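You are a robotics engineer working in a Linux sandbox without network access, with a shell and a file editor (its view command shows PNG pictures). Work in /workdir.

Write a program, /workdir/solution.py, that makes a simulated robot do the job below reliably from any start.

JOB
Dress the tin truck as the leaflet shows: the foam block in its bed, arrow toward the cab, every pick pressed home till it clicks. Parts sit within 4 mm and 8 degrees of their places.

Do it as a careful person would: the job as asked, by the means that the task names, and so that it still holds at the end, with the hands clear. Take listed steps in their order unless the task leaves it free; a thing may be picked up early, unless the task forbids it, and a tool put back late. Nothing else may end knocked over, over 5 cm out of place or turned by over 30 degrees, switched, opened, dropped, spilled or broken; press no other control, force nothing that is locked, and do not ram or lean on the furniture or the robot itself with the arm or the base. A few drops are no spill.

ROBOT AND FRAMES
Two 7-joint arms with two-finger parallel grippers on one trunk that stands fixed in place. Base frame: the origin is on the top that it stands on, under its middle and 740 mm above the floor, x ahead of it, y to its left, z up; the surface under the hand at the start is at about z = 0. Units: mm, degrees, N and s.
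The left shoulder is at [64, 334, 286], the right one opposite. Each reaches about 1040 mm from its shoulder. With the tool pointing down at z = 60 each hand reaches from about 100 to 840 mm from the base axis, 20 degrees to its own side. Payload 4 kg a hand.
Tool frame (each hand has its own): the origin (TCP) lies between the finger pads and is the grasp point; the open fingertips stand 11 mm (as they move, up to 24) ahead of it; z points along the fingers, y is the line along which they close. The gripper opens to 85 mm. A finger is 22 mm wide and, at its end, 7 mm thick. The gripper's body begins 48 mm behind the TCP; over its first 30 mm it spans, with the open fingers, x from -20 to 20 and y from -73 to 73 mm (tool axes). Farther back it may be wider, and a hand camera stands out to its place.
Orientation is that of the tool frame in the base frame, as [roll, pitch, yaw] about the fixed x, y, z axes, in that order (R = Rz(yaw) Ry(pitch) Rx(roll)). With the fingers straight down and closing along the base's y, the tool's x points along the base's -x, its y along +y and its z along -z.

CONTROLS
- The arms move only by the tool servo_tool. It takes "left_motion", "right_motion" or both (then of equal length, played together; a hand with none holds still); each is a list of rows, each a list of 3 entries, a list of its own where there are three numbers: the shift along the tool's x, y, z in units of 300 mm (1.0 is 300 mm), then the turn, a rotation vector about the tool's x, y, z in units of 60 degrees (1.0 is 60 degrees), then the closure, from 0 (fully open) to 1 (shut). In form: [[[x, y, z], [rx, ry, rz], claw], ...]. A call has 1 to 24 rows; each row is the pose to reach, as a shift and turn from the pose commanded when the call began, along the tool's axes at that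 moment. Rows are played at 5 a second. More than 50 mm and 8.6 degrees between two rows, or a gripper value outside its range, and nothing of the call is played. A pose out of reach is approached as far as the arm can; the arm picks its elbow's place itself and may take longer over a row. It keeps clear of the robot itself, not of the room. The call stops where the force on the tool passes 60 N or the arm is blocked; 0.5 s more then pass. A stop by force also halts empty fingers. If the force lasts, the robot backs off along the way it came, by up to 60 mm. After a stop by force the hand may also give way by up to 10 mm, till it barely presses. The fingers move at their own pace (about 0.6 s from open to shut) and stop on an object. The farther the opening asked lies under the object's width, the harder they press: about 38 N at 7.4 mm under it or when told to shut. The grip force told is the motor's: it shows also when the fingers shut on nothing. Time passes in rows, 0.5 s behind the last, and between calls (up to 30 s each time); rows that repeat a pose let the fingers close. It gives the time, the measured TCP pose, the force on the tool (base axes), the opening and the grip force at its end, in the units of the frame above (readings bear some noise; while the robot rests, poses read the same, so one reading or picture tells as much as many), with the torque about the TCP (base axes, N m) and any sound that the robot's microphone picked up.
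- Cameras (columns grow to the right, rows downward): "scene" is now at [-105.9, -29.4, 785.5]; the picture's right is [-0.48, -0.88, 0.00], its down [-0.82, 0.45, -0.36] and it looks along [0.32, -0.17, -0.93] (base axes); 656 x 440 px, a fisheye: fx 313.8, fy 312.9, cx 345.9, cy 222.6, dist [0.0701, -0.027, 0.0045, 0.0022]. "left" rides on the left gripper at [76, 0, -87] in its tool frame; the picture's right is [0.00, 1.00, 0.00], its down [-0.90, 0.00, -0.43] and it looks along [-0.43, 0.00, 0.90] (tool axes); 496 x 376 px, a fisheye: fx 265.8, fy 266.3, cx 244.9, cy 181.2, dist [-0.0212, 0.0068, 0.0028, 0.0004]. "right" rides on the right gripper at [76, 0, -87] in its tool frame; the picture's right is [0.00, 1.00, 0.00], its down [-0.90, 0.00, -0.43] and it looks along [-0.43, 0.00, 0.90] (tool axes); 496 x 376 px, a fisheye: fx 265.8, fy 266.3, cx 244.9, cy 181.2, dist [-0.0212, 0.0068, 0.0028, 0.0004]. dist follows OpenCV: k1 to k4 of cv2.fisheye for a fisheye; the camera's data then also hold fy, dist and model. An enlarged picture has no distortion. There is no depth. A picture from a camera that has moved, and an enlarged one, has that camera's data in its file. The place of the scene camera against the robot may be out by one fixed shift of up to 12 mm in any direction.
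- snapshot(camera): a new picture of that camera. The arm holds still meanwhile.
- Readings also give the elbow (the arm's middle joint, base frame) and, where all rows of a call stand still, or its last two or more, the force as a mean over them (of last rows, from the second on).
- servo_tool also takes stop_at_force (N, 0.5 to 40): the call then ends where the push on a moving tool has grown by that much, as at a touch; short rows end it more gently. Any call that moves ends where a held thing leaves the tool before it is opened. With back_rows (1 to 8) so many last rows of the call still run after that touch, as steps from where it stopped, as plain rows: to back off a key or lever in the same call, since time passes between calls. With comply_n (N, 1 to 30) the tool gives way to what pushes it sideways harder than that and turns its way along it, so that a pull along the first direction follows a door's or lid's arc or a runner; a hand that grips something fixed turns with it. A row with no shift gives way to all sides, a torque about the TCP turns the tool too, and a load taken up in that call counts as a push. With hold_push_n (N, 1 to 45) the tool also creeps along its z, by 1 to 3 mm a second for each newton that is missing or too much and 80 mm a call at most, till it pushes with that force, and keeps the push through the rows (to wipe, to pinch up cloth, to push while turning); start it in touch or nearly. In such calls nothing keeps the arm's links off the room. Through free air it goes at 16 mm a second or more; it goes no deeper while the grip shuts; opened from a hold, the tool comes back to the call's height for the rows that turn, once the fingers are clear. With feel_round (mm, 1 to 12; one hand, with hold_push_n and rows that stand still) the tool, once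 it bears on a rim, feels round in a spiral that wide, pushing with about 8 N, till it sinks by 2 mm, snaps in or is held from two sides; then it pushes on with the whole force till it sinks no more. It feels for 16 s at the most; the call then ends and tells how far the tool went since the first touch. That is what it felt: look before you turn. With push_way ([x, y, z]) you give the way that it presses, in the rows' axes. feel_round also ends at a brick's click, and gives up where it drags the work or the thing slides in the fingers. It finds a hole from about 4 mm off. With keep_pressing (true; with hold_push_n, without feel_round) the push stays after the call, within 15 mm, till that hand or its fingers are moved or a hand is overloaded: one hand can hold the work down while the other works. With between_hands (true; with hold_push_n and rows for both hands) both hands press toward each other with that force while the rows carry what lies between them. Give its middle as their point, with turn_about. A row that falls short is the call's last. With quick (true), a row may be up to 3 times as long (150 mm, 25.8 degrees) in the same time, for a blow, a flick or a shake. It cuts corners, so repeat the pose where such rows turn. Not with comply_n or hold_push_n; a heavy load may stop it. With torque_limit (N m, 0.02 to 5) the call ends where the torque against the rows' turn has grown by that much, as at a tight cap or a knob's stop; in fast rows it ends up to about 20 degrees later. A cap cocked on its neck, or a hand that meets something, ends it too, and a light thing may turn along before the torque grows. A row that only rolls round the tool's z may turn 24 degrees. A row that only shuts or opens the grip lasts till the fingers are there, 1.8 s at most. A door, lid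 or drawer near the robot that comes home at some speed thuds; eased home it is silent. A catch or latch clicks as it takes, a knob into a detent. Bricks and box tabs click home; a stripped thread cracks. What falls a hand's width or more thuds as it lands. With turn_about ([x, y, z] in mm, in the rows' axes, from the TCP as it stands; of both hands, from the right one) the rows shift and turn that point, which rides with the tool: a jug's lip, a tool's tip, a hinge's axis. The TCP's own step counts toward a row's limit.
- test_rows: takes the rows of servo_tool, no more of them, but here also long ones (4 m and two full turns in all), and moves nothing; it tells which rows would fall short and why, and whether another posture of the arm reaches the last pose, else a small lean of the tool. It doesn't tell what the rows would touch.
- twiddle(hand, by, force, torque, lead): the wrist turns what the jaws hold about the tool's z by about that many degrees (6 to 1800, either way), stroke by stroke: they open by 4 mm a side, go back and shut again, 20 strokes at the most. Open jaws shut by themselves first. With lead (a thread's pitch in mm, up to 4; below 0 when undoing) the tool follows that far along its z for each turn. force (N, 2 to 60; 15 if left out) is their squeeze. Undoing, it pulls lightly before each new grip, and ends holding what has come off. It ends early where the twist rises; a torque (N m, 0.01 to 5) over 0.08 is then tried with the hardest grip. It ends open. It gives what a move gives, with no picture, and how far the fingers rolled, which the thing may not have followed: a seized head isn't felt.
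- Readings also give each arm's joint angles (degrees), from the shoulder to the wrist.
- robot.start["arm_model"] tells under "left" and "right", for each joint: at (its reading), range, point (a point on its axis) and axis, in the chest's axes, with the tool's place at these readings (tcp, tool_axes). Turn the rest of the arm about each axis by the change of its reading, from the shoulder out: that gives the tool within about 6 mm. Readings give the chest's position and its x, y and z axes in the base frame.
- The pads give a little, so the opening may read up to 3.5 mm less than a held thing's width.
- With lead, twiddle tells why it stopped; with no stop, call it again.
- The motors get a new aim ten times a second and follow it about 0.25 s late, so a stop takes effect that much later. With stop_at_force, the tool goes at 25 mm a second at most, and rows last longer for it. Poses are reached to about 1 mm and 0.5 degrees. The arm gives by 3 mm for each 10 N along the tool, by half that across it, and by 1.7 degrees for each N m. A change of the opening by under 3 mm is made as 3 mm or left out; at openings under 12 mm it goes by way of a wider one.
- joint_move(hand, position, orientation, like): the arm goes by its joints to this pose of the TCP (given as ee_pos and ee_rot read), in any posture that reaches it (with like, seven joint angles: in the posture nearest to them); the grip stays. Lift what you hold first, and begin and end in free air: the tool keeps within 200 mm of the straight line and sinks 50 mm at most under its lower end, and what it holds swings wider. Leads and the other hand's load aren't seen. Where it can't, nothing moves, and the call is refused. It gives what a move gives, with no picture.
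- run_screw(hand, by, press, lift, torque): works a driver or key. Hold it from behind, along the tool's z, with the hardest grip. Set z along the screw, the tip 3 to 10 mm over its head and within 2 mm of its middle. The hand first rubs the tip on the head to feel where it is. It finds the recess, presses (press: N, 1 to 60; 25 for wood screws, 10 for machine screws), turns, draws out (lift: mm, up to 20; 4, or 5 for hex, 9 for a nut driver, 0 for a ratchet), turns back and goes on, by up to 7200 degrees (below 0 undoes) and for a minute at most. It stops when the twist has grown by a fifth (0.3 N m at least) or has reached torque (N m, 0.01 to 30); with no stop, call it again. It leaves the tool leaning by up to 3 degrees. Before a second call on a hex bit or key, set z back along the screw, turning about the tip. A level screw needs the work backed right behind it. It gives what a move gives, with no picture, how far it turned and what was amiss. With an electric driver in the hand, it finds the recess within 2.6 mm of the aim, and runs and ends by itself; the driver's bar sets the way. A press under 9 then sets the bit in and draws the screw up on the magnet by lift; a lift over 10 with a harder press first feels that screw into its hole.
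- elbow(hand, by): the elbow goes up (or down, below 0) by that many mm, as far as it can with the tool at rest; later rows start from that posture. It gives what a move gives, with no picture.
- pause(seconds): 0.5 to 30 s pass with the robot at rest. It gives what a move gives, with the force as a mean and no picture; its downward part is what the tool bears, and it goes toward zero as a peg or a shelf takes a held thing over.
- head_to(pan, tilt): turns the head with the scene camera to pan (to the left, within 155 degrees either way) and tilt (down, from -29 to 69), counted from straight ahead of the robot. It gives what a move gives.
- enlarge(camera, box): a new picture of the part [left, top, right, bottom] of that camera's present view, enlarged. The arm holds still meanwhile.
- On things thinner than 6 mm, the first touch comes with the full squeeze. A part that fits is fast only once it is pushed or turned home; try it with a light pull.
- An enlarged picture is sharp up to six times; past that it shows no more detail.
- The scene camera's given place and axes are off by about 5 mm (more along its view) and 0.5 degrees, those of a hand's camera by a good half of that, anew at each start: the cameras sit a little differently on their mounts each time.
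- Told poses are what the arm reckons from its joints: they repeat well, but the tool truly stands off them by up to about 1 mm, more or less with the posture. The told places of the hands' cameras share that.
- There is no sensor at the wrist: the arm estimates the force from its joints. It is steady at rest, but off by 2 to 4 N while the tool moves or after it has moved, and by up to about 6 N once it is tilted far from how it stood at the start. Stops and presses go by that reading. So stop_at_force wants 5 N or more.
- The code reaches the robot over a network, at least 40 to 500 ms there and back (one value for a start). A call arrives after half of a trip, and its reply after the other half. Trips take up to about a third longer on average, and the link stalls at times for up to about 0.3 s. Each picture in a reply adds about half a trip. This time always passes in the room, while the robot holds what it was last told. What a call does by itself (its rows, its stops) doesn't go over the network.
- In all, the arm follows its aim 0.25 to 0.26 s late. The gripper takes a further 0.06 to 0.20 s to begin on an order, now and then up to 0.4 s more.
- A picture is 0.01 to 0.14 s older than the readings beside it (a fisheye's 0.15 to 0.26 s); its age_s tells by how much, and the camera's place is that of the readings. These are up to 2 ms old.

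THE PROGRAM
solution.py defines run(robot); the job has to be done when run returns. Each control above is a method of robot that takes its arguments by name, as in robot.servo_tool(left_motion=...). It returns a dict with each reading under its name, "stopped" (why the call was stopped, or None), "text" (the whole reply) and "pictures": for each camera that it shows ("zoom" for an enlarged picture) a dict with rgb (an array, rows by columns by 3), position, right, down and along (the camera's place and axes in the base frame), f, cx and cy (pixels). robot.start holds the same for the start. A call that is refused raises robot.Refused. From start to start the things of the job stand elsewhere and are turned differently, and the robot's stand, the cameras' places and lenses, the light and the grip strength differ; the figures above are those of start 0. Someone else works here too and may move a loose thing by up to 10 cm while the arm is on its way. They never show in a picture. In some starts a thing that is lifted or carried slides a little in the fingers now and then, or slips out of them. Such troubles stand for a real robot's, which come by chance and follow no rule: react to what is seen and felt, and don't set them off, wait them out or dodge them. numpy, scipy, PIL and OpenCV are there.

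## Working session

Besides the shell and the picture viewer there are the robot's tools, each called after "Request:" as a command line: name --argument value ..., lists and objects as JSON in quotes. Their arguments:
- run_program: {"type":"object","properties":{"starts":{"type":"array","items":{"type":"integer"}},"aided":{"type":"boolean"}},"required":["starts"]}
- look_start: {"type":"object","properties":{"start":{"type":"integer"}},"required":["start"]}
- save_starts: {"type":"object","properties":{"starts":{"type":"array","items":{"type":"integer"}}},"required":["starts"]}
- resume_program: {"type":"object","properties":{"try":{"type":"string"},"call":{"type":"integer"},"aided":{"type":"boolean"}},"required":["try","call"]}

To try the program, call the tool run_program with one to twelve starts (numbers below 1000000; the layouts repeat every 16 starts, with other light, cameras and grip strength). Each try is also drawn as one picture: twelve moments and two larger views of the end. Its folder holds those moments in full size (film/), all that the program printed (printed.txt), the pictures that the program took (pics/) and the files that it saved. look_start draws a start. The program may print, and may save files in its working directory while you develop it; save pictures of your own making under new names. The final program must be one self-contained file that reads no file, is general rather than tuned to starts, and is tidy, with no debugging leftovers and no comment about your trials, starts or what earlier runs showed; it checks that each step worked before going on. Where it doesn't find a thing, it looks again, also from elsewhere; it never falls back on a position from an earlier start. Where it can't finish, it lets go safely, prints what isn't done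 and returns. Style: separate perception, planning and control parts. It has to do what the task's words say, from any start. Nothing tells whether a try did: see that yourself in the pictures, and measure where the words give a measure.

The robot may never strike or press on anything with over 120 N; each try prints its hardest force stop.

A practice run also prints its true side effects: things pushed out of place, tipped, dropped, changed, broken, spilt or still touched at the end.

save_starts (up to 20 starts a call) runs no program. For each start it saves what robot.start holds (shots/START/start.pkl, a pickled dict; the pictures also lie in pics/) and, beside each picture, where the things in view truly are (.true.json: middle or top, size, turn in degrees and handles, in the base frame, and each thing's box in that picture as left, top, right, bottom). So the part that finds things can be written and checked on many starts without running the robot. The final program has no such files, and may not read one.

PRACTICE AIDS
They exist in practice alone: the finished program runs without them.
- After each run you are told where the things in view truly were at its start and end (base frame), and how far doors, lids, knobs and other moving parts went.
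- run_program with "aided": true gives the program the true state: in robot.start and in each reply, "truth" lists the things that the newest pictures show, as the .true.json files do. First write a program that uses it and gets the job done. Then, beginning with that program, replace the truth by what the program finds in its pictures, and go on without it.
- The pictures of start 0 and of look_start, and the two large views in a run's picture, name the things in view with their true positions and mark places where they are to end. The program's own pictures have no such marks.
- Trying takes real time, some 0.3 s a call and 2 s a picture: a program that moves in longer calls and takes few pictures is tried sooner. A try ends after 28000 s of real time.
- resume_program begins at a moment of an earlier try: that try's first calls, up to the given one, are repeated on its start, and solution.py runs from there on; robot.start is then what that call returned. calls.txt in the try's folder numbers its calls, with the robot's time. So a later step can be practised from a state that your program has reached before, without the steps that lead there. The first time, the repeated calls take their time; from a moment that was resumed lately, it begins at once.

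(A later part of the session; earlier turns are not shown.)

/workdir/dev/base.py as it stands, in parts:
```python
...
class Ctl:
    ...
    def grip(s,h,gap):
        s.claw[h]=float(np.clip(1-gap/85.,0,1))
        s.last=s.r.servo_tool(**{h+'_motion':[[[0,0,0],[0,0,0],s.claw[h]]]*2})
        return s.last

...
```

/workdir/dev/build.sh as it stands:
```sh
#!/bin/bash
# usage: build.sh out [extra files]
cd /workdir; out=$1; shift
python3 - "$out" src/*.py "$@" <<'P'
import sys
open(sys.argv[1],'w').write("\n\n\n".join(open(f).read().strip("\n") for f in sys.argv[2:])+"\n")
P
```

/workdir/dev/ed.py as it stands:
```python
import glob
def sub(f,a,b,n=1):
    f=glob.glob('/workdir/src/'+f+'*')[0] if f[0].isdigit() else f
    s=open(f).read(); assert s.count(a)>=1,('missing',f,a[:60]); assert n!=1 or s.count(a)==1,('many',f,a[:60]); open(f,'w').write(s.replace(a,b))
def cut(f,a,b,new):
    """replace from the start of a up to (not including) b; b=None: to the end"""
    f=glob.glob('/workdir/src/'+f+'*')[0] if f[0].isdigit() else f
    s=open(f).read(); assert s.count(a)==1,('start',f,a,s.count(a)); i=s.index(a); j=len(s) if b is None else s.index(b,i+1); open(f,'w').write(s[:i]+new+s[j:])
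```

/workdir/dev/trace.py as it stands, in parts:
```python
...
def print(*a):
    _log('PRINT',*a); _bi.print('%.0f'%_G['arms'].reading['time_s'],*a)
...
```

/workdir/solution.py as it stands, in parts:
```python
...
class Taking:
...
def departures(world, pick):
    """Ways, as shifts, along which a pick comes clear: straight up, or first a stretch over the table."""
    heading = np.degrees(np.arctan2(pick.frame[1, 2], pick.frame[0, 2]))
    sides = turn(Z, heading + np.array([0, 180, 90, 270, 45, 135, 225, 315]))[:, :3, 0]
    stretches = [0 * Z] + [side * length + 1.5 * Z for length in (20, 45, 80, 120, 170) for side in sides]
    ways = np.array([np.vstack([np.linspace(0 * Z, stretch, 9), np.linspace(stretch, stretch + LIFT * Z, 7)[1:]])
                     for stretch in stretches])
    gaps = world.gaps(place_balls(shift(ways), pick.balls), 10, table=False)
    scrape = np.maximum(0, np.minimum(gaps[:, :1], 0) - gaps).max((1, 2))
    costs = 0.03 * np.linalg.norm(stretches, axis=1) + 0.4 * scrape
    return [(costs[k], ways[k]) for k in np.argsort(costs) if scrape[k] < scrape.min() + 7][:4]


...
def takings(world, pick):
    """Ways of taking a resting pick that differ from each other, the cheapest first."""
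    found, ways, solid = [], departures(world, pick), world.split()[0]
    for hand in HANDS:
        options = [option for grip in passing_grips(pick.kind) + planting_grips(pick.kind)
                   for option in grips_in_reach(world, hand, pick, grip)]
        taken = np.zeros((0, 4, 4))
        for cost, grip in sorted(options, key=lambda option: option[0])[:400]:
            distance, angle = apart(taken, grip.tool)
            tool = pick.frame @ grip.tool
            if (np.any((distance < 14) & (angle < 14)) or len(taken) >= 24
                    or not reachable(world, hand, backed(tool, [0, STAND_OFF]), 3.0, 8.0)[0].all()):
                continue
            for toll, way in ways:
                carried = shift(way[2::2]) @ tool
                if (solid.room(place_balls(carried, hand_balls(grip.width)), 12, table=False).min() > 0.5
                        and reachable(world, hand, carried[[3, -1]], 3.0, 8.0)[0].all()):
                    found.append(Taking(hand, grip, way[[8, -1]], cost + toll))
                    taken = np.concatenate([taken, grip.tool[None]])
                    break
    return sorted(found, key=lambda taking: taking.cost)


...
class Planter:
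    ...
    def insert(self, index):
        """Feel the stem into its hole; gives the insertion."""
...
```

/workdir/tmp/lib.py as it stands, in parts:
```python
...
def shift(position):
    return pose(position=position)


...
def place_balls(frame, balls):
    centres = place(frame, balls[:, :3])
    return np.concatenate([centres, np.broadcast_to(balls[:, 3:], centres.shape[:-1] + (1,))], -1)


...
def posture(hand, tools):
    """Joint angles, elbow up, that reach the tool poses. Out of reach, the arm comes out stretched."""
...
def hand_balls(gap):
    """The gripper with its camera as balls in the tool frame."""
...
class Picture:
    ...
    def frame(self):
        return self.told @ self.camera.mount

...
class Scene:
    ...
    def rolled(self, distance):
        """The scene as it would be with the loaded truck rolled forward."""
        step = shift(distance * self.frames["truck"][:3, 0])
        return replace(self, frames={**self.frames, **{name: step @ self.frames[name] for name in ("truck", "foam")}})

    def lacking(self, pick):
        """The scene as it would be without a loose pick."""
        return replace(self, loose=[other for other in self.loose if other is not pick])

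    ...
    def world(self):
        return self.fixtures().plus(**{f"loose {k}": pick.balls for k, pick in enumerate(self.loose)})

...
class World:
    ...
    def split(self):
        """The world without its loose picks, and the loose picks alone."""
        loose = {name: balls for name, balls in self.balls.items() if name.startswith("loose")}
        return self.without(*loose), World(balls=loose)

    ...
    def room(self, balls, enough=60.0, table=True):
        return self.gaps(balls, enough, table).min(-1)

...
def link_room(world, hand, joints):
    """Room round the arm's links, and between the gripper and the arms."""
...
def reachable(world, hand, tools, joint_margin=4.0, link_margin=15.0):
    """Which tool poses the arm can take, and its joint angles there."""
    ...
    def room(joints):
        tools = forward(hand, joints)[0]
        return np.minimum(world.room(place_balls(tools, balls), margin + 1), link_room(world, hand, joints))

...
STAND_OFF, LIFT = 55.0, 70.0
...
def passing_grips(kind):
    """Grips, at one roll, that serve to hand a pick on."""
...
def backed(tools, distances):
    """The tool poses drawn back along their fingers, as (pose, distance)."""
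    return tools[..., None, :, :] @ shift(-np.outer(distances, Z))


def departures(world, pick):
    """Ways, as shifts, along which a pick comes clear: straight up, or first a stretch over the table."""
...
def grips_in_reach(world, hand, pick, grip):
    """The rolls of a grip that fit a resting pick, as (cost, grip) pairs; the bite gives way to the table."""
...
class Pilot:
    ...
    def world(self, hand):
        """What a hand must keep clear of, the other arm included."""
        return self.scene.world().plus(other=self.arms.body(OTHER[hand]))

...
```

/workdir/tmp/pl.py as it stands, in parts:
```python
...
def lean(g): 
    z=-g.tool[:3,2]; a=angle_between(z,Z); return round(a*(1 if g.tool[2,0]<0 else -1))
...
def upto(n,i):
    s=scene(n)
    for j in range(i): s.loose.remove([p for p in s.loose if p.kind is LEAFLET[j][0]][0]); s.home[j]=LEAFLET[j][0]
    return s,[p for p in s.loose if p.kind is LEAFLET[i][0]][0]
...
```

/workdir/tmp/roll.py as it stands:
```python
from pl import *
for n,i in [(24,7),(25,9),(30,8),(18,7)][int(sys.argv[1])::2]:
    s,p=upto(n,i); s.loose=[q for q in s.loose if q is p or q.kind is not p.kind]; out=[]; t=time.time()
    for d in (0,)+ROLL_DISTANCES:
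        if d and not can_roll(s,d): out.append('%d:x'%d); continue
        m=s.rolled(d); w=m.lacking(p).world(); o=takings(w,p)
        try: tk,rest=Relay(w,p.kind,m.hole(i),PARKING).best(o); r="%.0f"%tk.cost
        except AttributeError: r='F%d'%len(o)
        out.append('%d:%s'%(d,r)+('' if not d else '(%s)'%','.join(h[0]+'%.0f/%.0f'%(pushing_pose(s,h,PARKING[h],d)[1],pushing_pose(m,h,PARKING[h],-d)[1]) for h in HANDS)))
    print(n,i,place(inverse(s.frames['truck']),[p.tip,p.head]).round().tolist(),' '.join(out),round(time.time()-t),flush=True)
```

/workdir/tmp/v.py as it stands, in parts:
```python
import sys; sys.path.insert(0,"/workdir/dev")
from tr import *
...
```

```bash
cd /workdir && cat > tmp/dbg.py <<'E'
from pl import *
s,p=upto(25,9); s.loose=[q for q in s.loose if q is p or q.kind is not p.kind]
for d in (0,-25):
    m=s.rolled(d); w=m.lacking(p).world(); solid=w.split()[0]; T=m.frames['truck']
    ways=departures(w,p); print([(round(c,1),x[8].round()) for c,x in ways])
    for hand in ['left']:
        opts=[o for g in passing_grips(p.kind) for o in grips_in_reach(w,hand,p,g)]
        opts.sort(key=lambda o:o[0]); print(hand,len(opts))
        for c,g in opts[:12]:
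            tool=p.frame@g.tool; ok,j=reachable(w,hand,backed(tool,[0,STAND_OFF]),3.,8.)
            print('  ',g.part,lean(g),g.opening,round(c,1),ok,link_room(w,hand,j).round(),[(solid.room(place_balls(shift(x[2::2])@tool,hand_balls(g.width)),12,table=False).min().round(1),link_room(w,hand,posture(hand,(shift(x[2::2])@tool)[[3,-1]])).round()) for _,x in ways])
E
export OMP_NUM_THREADS=1 OPENBLAS_NUM_THREADS=1; cd tmp; python3 dbg.py | sed 's/np.float[0-9]*//g;s/np.//g;s/array//g'
```

```text
[((2.4), ([-79., -14.,   2.])), ((2.4), ([-66.,  46.,   2.])), ((3.2), ([-44.,  -8.,   2.])), ((3.6), ([-118.,  -21.,    2.]))]
left 0
[((2.4), ([-79., -14.,   2.])), ((3.2), ([-44.,  -8.,   2.])), ((3.6), ([-118.,  -21.,    2.])), ((3.6), ([-69., -98.,   2.]))]
left 8
   stem -70 14 14.6 [False False] [ -9. -13.] [((-29.1), ([-36., -20.])), ((-4.4), ([-32.,  -8.])), ((-44.1), ([-25., -22.])), ((-63.1), ([-104.,  -92.]))]
   stem -80 14 14.6 [ True  True] [49. 38.] [((-4.5), ([11., -8.])), ((8.8), ([24.,  8.])), ((-21.1), ([  6., -14.])), ((-62.5), ([-63., -48.]))]
   stem -70 10 15.2 [False False] [ -9. -13.] [((-29.1), ([-36., -20.])), ((-4.4), ([-32.,  -8.])), ((-44.1), ([-25., -22.])), ((-63.1), ([-104.,  -92.]))]
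   stem 70 14 15.3 [False False] [ -9. -13.] [((3.0), ([-36., -20.])), ((9.3), ([-32.,  -8.])), ((-5.8), ([-25., -22.])), ((-63.1), ([-104.,  -92.]))]
   stem -80 10 15.5 [ True  True] [49. 38.] [((-4.5), ([11., -8.])), ((8.8), ([24.,  8.])), ((-21.1), ([  6., -14.])), ((-62.5), ([-63., -48.]))]
   stem 70 10 15.9 [False False] [ -9. -13.] [((3.0), ([-36., -20.])), ((9.3), ([-32.,  -8.])), ((-5.8), ([-25., -22.])), ((-63.1), ([-104.,  -92.]))]
   stem -70 10 19.4 [False False] [-3. -8.] [((-23.1), ([-32., -15.])), ((1.6), ([-26.,  -3.])), ((-40.2), ([-23., -19.])), ((-67.0), ([-101.,  -88.]))]
   stem 70 10 20.1 [False False] [-3. -8.] [((8.6), ([-32., -15.])), ((10.3), ([-26.,  -3.])), ((-0.9), ([-23., -19.])), ((-57.9), ([-101.,  -88.]))]
```

```bash
cd /workdir && cat > tmp/e.py <<'E'
import sys; sys.path.insert(0,'/workdir/dev')
from ed import *
sub('54','heading + np.array([0, 180, 90, 270, 45, 135, 225, 315])','heading + np.arange(0, 360, 22.5)')
sub('54','(20, 45, 80, 120, 170)','(20, 40, 60, 85, 120, 170)')
sub('54','scrape.min() + 7][:4]','scrape.min() + 7][:12]')
sub('54','''            for toll, way in ways:
                carried = shift(way[2::2]) @ tool
                if (solid.room(place_balls(carried, hand_balls(grip.width)), 12, table=False).min() > 0.5
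                        and reachable(world, hand, carried[[3, -1]], 3.0, 8.0)[0].all()):
                    found.append(Taking(hand, grip, way[[8, -1]], cost + toll))
                    taken = np.concatenate([taken, grip.tool[None]])
                    break
''','''            carried = shift(ways[:, 2::2]) @ tool
            free = ((solid.room(place_balls(carried, hand_balls(grip.width)), 3, table=False).min(1) > 0.5)
                    & reachable(world, hand, carried[:, [3, -1]], 3.0, 8.0)[0].all(1))
            if free.any():
                found.append(Taking(hand, grip, ways[free.argmax(), [8, -1]], cost + tolls[free.argmax()]))
                taken = np.concatenate([taken, grip.tool[None]])
''')
sub('54','found, ways, solid = [], departures(world, pick), world.split()[0]','found, solid, (ways, tolls) = [], world.split()[0], departures(world, pick)')
sub('54','''    return [(costs[k], ways[k]) for k in np.argsort(costs) if scrape[k] < scrape.min() + 7][:12]''','''    best = [k for k in np.argsort(costs) if scrape[k] < scrape.min() + 7][:12]
    return ways[best], costs[best]''')
sub('54','"""Ways, as shifts, along which a pick comes clear: straight up, or first a stretch over the table."""','"""The best ways, as shifts, along which a pick comes clear, and their costs: up, or first over the table."""')
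E
python3 tmp/e.py; export OMP_NUM_THREADS=1 OPENBLAS_NUM_THREADS=1; cd tmp;  python3 roll.py 0 > p1.txt 2>&1 & sleep 2; NOBUILD=1 python3 roll.py 1 > p2.txt 2>&1; wait; cat p1.txt p2.txt; cd ..; dev/build.sh solution.py dev/trace.py; python3 -c "import solution"
```

```text
24 7 [[-215.0, 106.0, 9.0], [-274.0, 15.0, 5.0]] 0:8 -25:F0(r2/1,l1/inf) 25:5(r1/2,linf/2) -50:x 50:2(r1/2,linf/2) -80:x 80:1(r1/3,linf/2) -110:x 110:1(r1/4,linf/inf) -140:x 140:1(r1/inf,linf/inf) 18
30 8 [[-212.0, 93.0, 9.0], [-180.0, -11.0, 5.0]] 0:F0 -25:x 25:12(r1/2,linf/1) -50:x 50:4(r1/3,linf/1) -80:x 80:1(r1/3,linf/1) -110:x 110:1(r1/3,linf/inf) -140:x 140:1(r1/inf,linf/inf) 20
25 9 [[55.0, 39.0, 8.0], [-69.0, 125.0, 5.0]] 0:F0 -25:16(r2/1,l1/inf) 25:F0(r1/2,linf/1) -50:F0(r2/1,l1/inf) 50:F0(r1/3,linf/1) -80:x 80:F0(r1/3,linf/1) -110:x 110:x -140:x 140:x 46
18 7 [[-275.0, 55.0, 9.0], [-262.0, -53.0, 5.0]] 0:13 -25:F0(r2/1,l1/inf) 25:10(r1/2,linf/1) -50:F0(r2/1,l1/inf) 50:6(r1/2,linf/1) -80:x 80:5(r1/3,linf/1) -110:x 110:5(r1/inf,linf/inf) -140:x 140:5(r1/inf,linf/inf) 21
```

```bash
cd /workdir && wc -l src/* && cat src/80_job.py
```

```text
    32 src/00_head.py
    93 src/10_geometry.py
    91 src/20_robot.py
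   152 src/30_things.py
   161 src/40_picture.py
   250 src/42_large.py
   245 src/44_picks.py
    85 src/46_scene.py
   176 src/50_world.py
   111 src/52_views.py
   281 src/54_grips.py
    54 src/56_room.py
   133 src/60_control.py
    62 src/62_moves.py
   195 src/70_looking.py
   147 src/72_foam.py
   140 src/74_handling.py
   217 src/76_planting.py
    86 src/80_job.py
  2711 total
# =============================================================================
# The job
# =============================================================================

def attempt(step, tries):
    """Do a step, again after each setback; tells whether it worked in the end."""
    for _ in range(tries):
        try:
            step()
            return True
        except Setback as setback:
            print("setback:", setback)
    return False


class Job:
    def __init__(self, robot):
        self.arms, self.scene = Arms(robot), Scene()
        self.pilot = Pilot(self.arms, self.scene)
        self.lookout = Lookout(self.arms, self.scene, self.pilot)
        self.loader = Loader(self.arms, self.scene, self.pilot, self.lookout)
        self.planter = Planter(self.arms, self.scene, self.pilot, self.lookout, self.loader)
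        self.carrier = None    # the hand that carries the foam

    def look_round(self):
        pictures = self.lookout.survey()
        foam = self.scene.frames["foam"]
        self.carrier = min(HANDS, key=lambda hand: np.linalg.norm(SHOULDER[hand] - foam[:3, 3]))
        self.lookout.calibrate(self.carrier)
        foam = self.scene.frames["foam"]
        self.scene.read_survey(pictures)
        self.scene.frames["foam"] = foam
        self.lookout.search(self.scene.missing(), pictures)

    def load_foam(self):
        for pick in self.loader.in_the_way():
            self.planter.lay_aside(pick)
        self.lookout.look_at_bed(self.carrier)
        self.lookout.look_at_foam([self.carrier])
        if not self.loader.in_bed():
            self.loader.load(self.carrier)
            self.lookout.look_at_foam([self.carrier])
        if not self.loader.in_bed():
            raise Setback("the foam does not sit right in the bed")
        self.scene.loaded = True

    def plant(self, index):
        kind = LEAFLET[index][0]
        try:
            self.planter.plant(index)
        except Lost as loss:
            self.lookout.search(self.scene.missing(), near=loss.spot)
            raise
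        self.scene.home[index] = kind

    def plant_all(self):
        """Go through the leaflet, and once more through the holes that stayed empty."""
        for tries in (7, 4):
            for index in self.scene.free_holes():
                self.planter.begin()
                attempt(functools.partial(self.plant, index), tries)

    def clear_away(self):
        if self.planter.handler.hand is not None:
            attempt(self.planter.handler.put_down, 3)
        if self.scene.loaded:
            attempt(self.loader.roll_back, 3)
        for hand in HANDS:
            attempt(functools.partial(self.pilot.park, hand), 2)

    def report(self):
        if not self.scene.loaded:
            print("not done: the foam is not in the bed")
        for index in self.scene.free_holes():
            print(f"not done: the {LEAFLET[index][0].name} at {LEAFLET[index][1]} is not home")

    def do(self):
        if attempt(self.look_round, 2) and attempt(self.load_foam, 4):
            attempt(functools.partial(self.lookout.calibrate, OTHER[self.carrier]), 2)
            self.plant_all()
        self.clear_away()
        self.report()


def run(robot):
    Job(robot).do()
```

```bash
cd /workdir && cat src/74_handling.py src/76_planting.py
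```

```text
# =============================================================================
# The job: handling the picks
# =============================================================================

# How far a pick may sit off its planned place in the fingers: along and about the axes of `Handler.handle`.
GRIP_SLACK = {"stem": (4, 1, 4, 2, 10, 12), "face": (5, 1, 5, 2, 12, 2), "head": (4, 1, 4, 10, 12, 10)}


class Handler:
    """Takes picks up, passes them between the hands, and lays them down."""

    def __init__(self, arms, scene, pilot, lookout):
        self.arms, self.scene, self.pilot, self.lookout = arms, scene, pilot, lookout
        self.hand = self.kind = self.grip = None    # of the pick that is being carried

    def held(self):
        return Pick(self.kind, self.arms.tool(self.hand) @ inverse(self.grip.tool))

    def handle(self):
        """The point between the fingers, with z along the pick and y across the pads."""
        tool, axis = self.arms.tool(self.hand), self.held().frame[:3, 2]
        return frame_along(axis, place(tool, self.grip.middle), np.cross(tool[:3, 1], axis))

    def hold(self, hand, pick, grip):
        """Note that a hand has a pick where it is now."""
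        self.hand, self.kind = hand, pick.kind
        self.grip = replace(grip, tool=inverse(pick.frame) @ self.arms.tool(hand))
        self.arms.load[hand] = place_balls(inverse(self.grip.tool), pick.kind.balls)

    def has(self, hand, grip):
        """Whether the fingers' gap fits the grip."""
        return grip.width - 4.2 < self.arms.gap(hand) < grip.width + 5

    def check_hold(self):
        if not self.has(self.hand, self.grip):
            spot, name = self.held().middle, self.kind.name
            self.let_go()
            raise Lost(f"the {name} has slipped out of the fingers", spot)

    def grasp(self, hand, tool, grip):
        """Go in from the stand-off and pinch; if that fails, back out again."""
        arms = self.arms
        stopped = arms.slide(hand, tool @ shift(-40 * Z), tool @ shift(-25 * Z), row_mm=15, stop_at_force=20)
        stopped = stopped or arms.slide(hand, tool, row_mm=4, stop_at_force=8)
        if not stopped or apart(arms.tool(hand), tool)[0] < 4:
            arms.set_gap(hand, grip.width - 8)
            if self.has(hand, grip):
                return
        arms.set_gap(hand, grip.opening)
        arms.slide(hand, tool @ shift(-STAND_OFF * Z))
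        raise Setback("the fingers missed the pick")

    def let_go(self, spare=0.0):
        hand, release = self.hand, self.grip.release + spare
        self.arms.load[hand] = np.zeros((0, 4))
        self.hand = self.kind = self.grip = None
        self.arms.set_gap(hand, release)
        self.arms.slide(hand, self.arms.tool(hand) @ shift(-(45 + 5 * spare) * Z), row_mm=12)

    def take(self, pick, taking, pictures):
        """Take up a loose pick that the pictures show."""
        arms, hand, grip = self.arms, taking.hand, taking.grip
        tool = pick.frame @ grip.tool
        arms.set_gap(hand, grip.opening)
        self.pilot.go(hand, tool @ shift(-STAND_OFF * Z), [tool, shift(taking.departure[-1]) @ tool])
        self.grasp(hand, self.aim_again(hand, pick, grip, pictures), grip)
        self.scene.loose.remove(pick)
        self.hold(hand, pick, grip)
        arms.slide(hand, *(shift(taking.departure) @ arms.tool(hand)), row_mm=5, stop_at_force=15)
        self.check_hold()

    def aim_again(self, hand, pick, grip, pictures):
        """From just before a pick, check that it is still there; gives the corrected tool pose."""
        picture, screens = self.lookout.pick_picture(hand, pick), self.scene.fixtures()
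        fit = fit_pick(pick.kind, pick.frame, [*pictures, picture], screens, [1.5] * len(pictures) + [0.3],
                       reaches=(4, 2, 1.5, 1))
        view = (picture, fit.frame, in_view(pick.kind, fit.frame, picture, screens))
        if pick_score(pick.kind, [view]) < UNSEEN - 0.04 or np.linalg.norm(fit.head - pick.head) > 8:
            self.scene.loose.remove(pick)
            raise Lost(f"the {pick.kind.name} is no longer where it was", pick.middle)
        middle, tool = place(grip.tool, grip.middle), pick.frame @ grip.tool
        correction = place(fit.frame, middle) - place(pick.frame, middle)
        headroom = screens.headroom(place_balls(tool, hand_balls(grip.width)))
        correction[2] = max(correction[2], 0.6 - headroom) if headroom > 1 else 0
        pick.frame = shift(correction) @ pick.frame
        return shift(correction) @ tool

    def measure(self):
        """Measure the pick in the hand with both hands' cameras, from where they are."""
        self.check_hold()
        kind, guess, handle = self.kind, self.held(), self.handle()
        pictures = [self.lookout.pick_picture(side, guess) for side in (self.hand, OTHER[self.hand])]

        def fitted(frame):
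            return fit_pick(kind, frame, pictures, self.scene.fixtures(), (0.2, 1.0), handle,
                            GRIP_SLACK[self.grip.part])

        fit = fitted(guess.frame)
        if fit.score < CLEAR:
            slips = turn(Y, np.arange(-60, 61, 4.0))[:, None] @ shift(grid([-8, 0, 8], [0], [-8, 0, 8]))
            frames = (handle @ slips @ inverse(handle) @ guess.frame).reshape(-1, 4, 4)
            other = fitted(frames[rough_scores(kind, frames, pictures).argmax()])
            fit = other if other.score > fit.score + 0.03 else fit
        self.check_hold()
        if fit.score < LIKELY:
            raise Setback(f"the {kind.name} is hard to make out in the hand")
        self.hold(self.hand, fit, self.grip)

    def hand_over(self, taker):
        """Pass the pick to the other hand, which takes it with the grip `taker`."""
        arms, hand, other = self.arms, self.hand, OTHER[self.hand]
        frame = find_meeting(self.scene.world(), hand, self.kind, self.grip, taker, arms.postures(), self.pilot.used)
        if frame is None:
            raise NoWay("no place to pass the pick on")
        arms.set_gap(other, taker.opening)
        self.pilot.go(hand, frame @ self.grip.tool)
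        self.check_hold()
        arms.travel(self.pilot.world(other), other, frame @ taker.tool @ shift(-(STAND_OFF + 10) * Z))
        self.measure()
        pick = self.held()
        tool = pick.frame @ taker.tool
        if handover_room(self.grip, [taker])[0] < 1 or not reachable(self.scene.world(), other, tool[None], 2.0)[0][0]:
            raise Setback("the pick sits in the hand otherwise than planned")
        self.grasp(other, tool, taker)
        self.let_go(4)
        self.hold(other, pick, taker)
        self.check_hold()

    def put_down(self):
        """Lay the pick on a free part of the table."""
        self.check_hold()
        tools, costs = laying_poses(self.scene, self.kind, self.grip)
        goal, _ = self.pilot.choose(self.hand, shift(30 * Z) @ tools, costs, margin=20)
        if goal is None:
            raise NoWay("no place to lay the pick down")
        self.pilot.go(self.hand, goal)
        self.arms.slide(self.hand, shift(-29 * Z) @ goal, row_mm=3, stop_at_force=6)
        self.check_hold()
        self.scene.loose.append(self.held())
        self.let_go(4)
# =============================================================================
# The job: planting the picks
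# =============================================================================

FEELING_OFFSETS = [(0, 0), (2.5, 0), (-2.5, 0), (0, 2.5), (0, -2.5)]
AWKWARD = 8.0       # a taking that costs more is worth making room for
ARM_GIVE = 0.3      # mm for each newton along the tool


class Planter:
    """Fetches picks and presses them into the foam."""

    def __init__(self, arms, scene, pilot, lookout, loader):
        self.arms, self.scene, self.pilot, self.lookout, self.loader = arms, scene, pilot, lookout, loader
        self.handler = Handler(arms, scene, pilot, lookout)
        self.tried = []    # for the present hole: the spots of the picks that were gone for
        self.grasped = []  # and the tool poses at which they were grasped

    def begin(self):
        self.tried, self.grasped, self.pilot.used = [], [], []

    def choose_pick(self, kind):
        if not any(pick.kind is kind for pick in self.scene.loose):
            self.lookout.search([kind])
        picks = [pick for pick in self.scene.loose if pick.kind is kind]
        if not picks:
            raise Setback(f"no {kind.name} is to be found")
        pick = min(picks, key=lambda pick: sum(np.linalg.norm(pick.middle - spot) < 40 for spot in self.tried)
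                   - pick.score)
        self.tried.append(pick.middle)
        return pick

    def best_taking(self, scene, pick, index):
        """The best way to take a pick for its hole in some scene; None if there is none."""
        world = scene.lacking(pick).world()
        options = takings(world, pick)
        for option in options:
            tool = pick.frame @ option.grip.tool
            option.cost += 5 * sum(np.dot(apart(tool, earlier), (1, 0.6)) < 15 for earlier in self.grasped)
        relay = Relay(world, pick.kind, scene.hole(index), self.arms.postures())
        return relay.best(sorted(options, key=lambda option: option.cost))[0]

    def make_room(self, pick, index, taking):
        """Roll the truck or lay a neighbour aside if that makes a pick much easier to take; tells whether it did."""
        def cost_in(scene):
            option = self.best_taking(scene, pick, index)
            return np.inf if option is None else option.cost

        plans = [(cost_in(self.scene.rolled(distance)) + 0.03 * abs(distance), self.loader.roll, distance)
                 for distance in ROLL_DISTANCES if self.loader.may_roll(distance)]
        plans += [(cost_in(self.scene.lacking(other)) + 2, self.lay_aside, other) for other in self.scene.loose
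                  if other is not pick and ball_room(other.balls, pick.balls) < 60]
        for cost, action, subject in sorted(plans, key=lambda plan: plan[0])[:3]:
            if cost < (np.inf if taking is None else taking.cost - 3):
                with contextlib.suppress(NoWay):
                    action(subject)
                    return True
        return False

    def lay_aside(self, pick):
        pick, pictures = self.lookout.examine(pick)
        options = takings(self.scene.lacking(pick).world(), pick)
        if not options:
            raise NoWay(f"no way to take the {pick.kind.name}")
        self.handler.take(pick, options[0], pictures)
        self.handler.put_down()

    def fetch(self, pick, pictures, index):
        """Take up a pick in a grip that leads to its hole."""
        taking = self.best_taking(self.scene, pick, index)
        if (taking is None or taking.cost > AWKWARD) and self.make_room(pick, index, taking):
            pick, pictures = self.lookout.examine(pick)
            taking = self.best_taking(self.scene, pick, index)
        if taking is None:
            raise NoWay(f"no way to bring the {pick.kind.name} to its hole")
        self.grasped.append(pick.frame @ taking.grip.tool)
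        self.handler.take(pick, taking, pictures)

    def regrip(self, index):
        """Pass the pick on until a hand holds it in a grip that suits the hole."""
        handler = self.handler
        for _ in range(4):
            relay = Relay(self.scene.world(), handler.kind, self.scene.hole(index), self.arms.postures())
            taking, following = relay.best([Taking(handler.hand, handler.grip, None, 0.0)])
            if taking is None:
                break
            if not following:
                return
            handler.hand_over(following[0])
        handler.put_down()
        raise Setback("the grip does not lead to the hole")

    def insertion(self, index):
        hand, kind, grip = self.handler.hand, self.handler.kind, self.handler.grip
        way = best_insertion(self.scene.world(), hand, kind, grip, self.scene.hole(index), self.arms.joints(hand))
        if way is None:
            raise NoWay("the grip does not suit the hole")
        return way

    def show(self, index):
        """Hold the pick near its hole as it will go in, and measure both."""
        arms, scene, handler = self.arms, self.scene, self.handler
        hand, other, kind, grip = handler.hand, OTHER[handler.hand], handler.kind, handler.grip
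        frame = self.insertion(index).frame
        goal, _ = self.pilot.choose(hand, *showing_poses(scene.world(), scene.table, kind, grip, frame), margin=12)
        if goal is None:
            raise NoWay("no room over the hole")
        self.pilot.go(hand, goal, [frame @ grip.tool])
        handler.check_hold()
        pick = handler.held()
        needed = self.pilot.sweep(hand, between(goal, frame @ grip.tool, (0, 0.5, 1)))
        eyes = eyes_round(pick.middle, (40, 55, 68, 80), (220, 330), 20)
        stems = place(pick.frame, np.outer([-kind.foot, -kind.foot / 2, 0], Z))
        costs = (pick_view_costs(scene.world().plus(holder=arms.body(hand, False)), pick, eyes, [arms.eye(hand)])
                 + backdrop_costs(scene.world(), scene.table, kind, eyes, stems))
        view, _ = self.pilot.choose(other, looking_poses(pick.middle, eyes), costs[:, None],
                                    scene.world().plus(holder=needed), margin=40, spot=pick.middle)
        if view is None:
            raise NoWay("no place from which to see the pick in the hand")
        self.pilot.used.append((other, view))
        arms.travel(self.pilot.world(other), other, view)
        if not (self.lookout.follow_foam(hand) or self.lookout.follow_foam(other)):
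            self.lookout.look_at_foam([other])
            raise Setback("the hole was not in sight")
        handler.measure()

    def insert(self, index):
        """Feel the stem into its hole; gives the insertion."""
        arms, way = self.arms, self.insertion(index)
        hand, kind, grip = self.handler.hand, self.handler.kind, self.handler.grip

        def tool(depth, aside=(0, 0)):
            return way.frame @ shift((*aside, kind.foot - depth)) @ grip.tool

        self.pilot.go(hand, tool(-50), [tool(kind.foot)])
        arms.slide(hand, tool(-12), row_mm=12, stop_at_force=12)
        for aside in FEELING_OFFSETS:
            arms.slide(hand, tool(-4, aside), row_mm=4, stop_at_force=8)
            self.handler.check_hold()
            if not arms.slide(hand, tool(9, aside), row_mm=0.8, stop_at_force=5):
                arms.slide(hand, tool(min(kind.foot - way.short, kind.foot - 7), aside), row_mm=2, stop_at_force=8)
                self.handler.check_hold()
                return replace(way, frame=way.frame @ shift((*aside, 0)))
            arms.slide(hand, tool(-7, aside), row_mm=6)
        arms.slide(hand, tool(-50), row_mm=15)
        raise Setback(f"the {kind.name} missed its hole")

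    def push_home(self, hand, home):
        """Push down to the tool pose `home`, harder and harder; tells whether the pick clicked or is all the way in."""
        arms, rest = self.arms, self.arms.force(hand)[2]
        arms.slide(hand, shift(-2.5 * Z) @ home, row_mm=2, stop_at_force=22)
        for _ in range(9):
            if arms.has_heard("snap") or arms.force(hand)[2] - rest > 31:
                break
            arms.slide(hand, shift(-1.5 * Z) @ arms.tool(hand))
        push, short = arms.force(hand)[2] - rest, arms.tool(hand)[2, 3] - home[2, 3]
        arms.slide(hand, shift(ARM_GIVE * max(push - 2, 0) * Z) @ arms.tool(hand))
        return arms.has_heard("snap") or push > 31 and abs(short) < 1.5

    def press_flat(self, index, way):
        """Push a leaf or the sign home in the grip, and use the hold to set the foam in the middle of the bed."""
        arms, handler, hand = self.arms, self.handler, self.handler.hand
        if not self.push_home(hand, way.frame @ handler.grip.tool):
            handler.check_hold()
            arms.slide(hand, shift(75 * Z) @ arms.tool(hand), row_mm=3, stop_at_force=12)
            raise Setback(f"the {handler.kind.name} did not click")
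        bed = self.scene.bed()
        astray = (place(inverse(bed), handler.held().frame[:3, 3]) - HOLES[index])[1]
        if 1.2 < abs(astray) < BED_PLAY + 2:
            arms.slide(hand, shift(-astray * bed[:3, 1]) @ arms.tool(hand), row_mm=1, stop_at_force=6)
            self.scene.frames["foam"] = shift(-astray * bed[:3, 1]) @ self.scene.frames["foam"]
        handler.let_go()

    def press_round(self, pick, index):
        """Press with the fingertips on the head of a round pick that stands in its hole."""
        tools, costs, gap = pressing_poses(pick.kind, self.scene.hole(index))
        world = self.scene.lacking(pick).world()
        choices = {hand: best_pose(world, hand, self.arms.joints(hand), tools, costs, hand_balls(gap), 3)
                   for hand in HANDS}
        hand = min(HANDS, key=lambda hand: choices[hand][1])
        home, short = choices[hand][0], pick.frame[2, 3] - self.scene.hole(index)[2, 3]
        if home is None:
            raise NoWay(f"no room to press the {pick.kind.name}")
        self.pilot.go(hand, shift(50 * Z) @ home, [home])
        self.arms.set_gap(hand, gap)
        self.arms.slide(hand, shift((max(short, 8) + 4) * Z) @ home, row_mm=12, stop_at_force=12)
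        clicked = self.push_home(hand, home)
        self.arms.slide(hand, shift(50 * Z) @ home)
        if not clicked:
            raise Setback(f"the {pick.kind.name} did not click")
        self.scene.loose.remove(pick)

    def stands_in(self, pick, index):
        local = inverse(self.scene.hole(index)) @ pick.frame
        return np.hypot(*local[:2, 3]) < 6 and local[2, 3] < 19 and local[2, 2] > 0.95

    def plant(self, index):
        """One go at a hole, from whatever state the last one left."""
        kind, handler = LEAFLET[index][0], self.handler
        if handler.kind not in (None, kind):
            handler.put_down()
        self.arms.sounds.clear()
        if handler.kind is None:
            standing = [pick for pick in self.scene.loose if pick.kind is kind and self.stands_in(pick, index)]
            pick, pictures = self.lookout.examine(standing[0] if standing else self.choose_pick(kind))
            if self.stands_in(pick, index) and not kind.flat:
                return self.press_round(pick, index)
            self.fetch(pick, pictures, index)
        self.regrip(index)
        self.show(index)
        self.arms.sounds.clear()
        way = self.insert(index)
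        if kind.flat:
            return self.press_flat(index, way)
        handler.let_go()
        self.scene.loose.append(Pick(kind, shift(max(way.short, 5) * Z) @ way.frame))
        self.press_round(self.scene.loose[-1], index)
```

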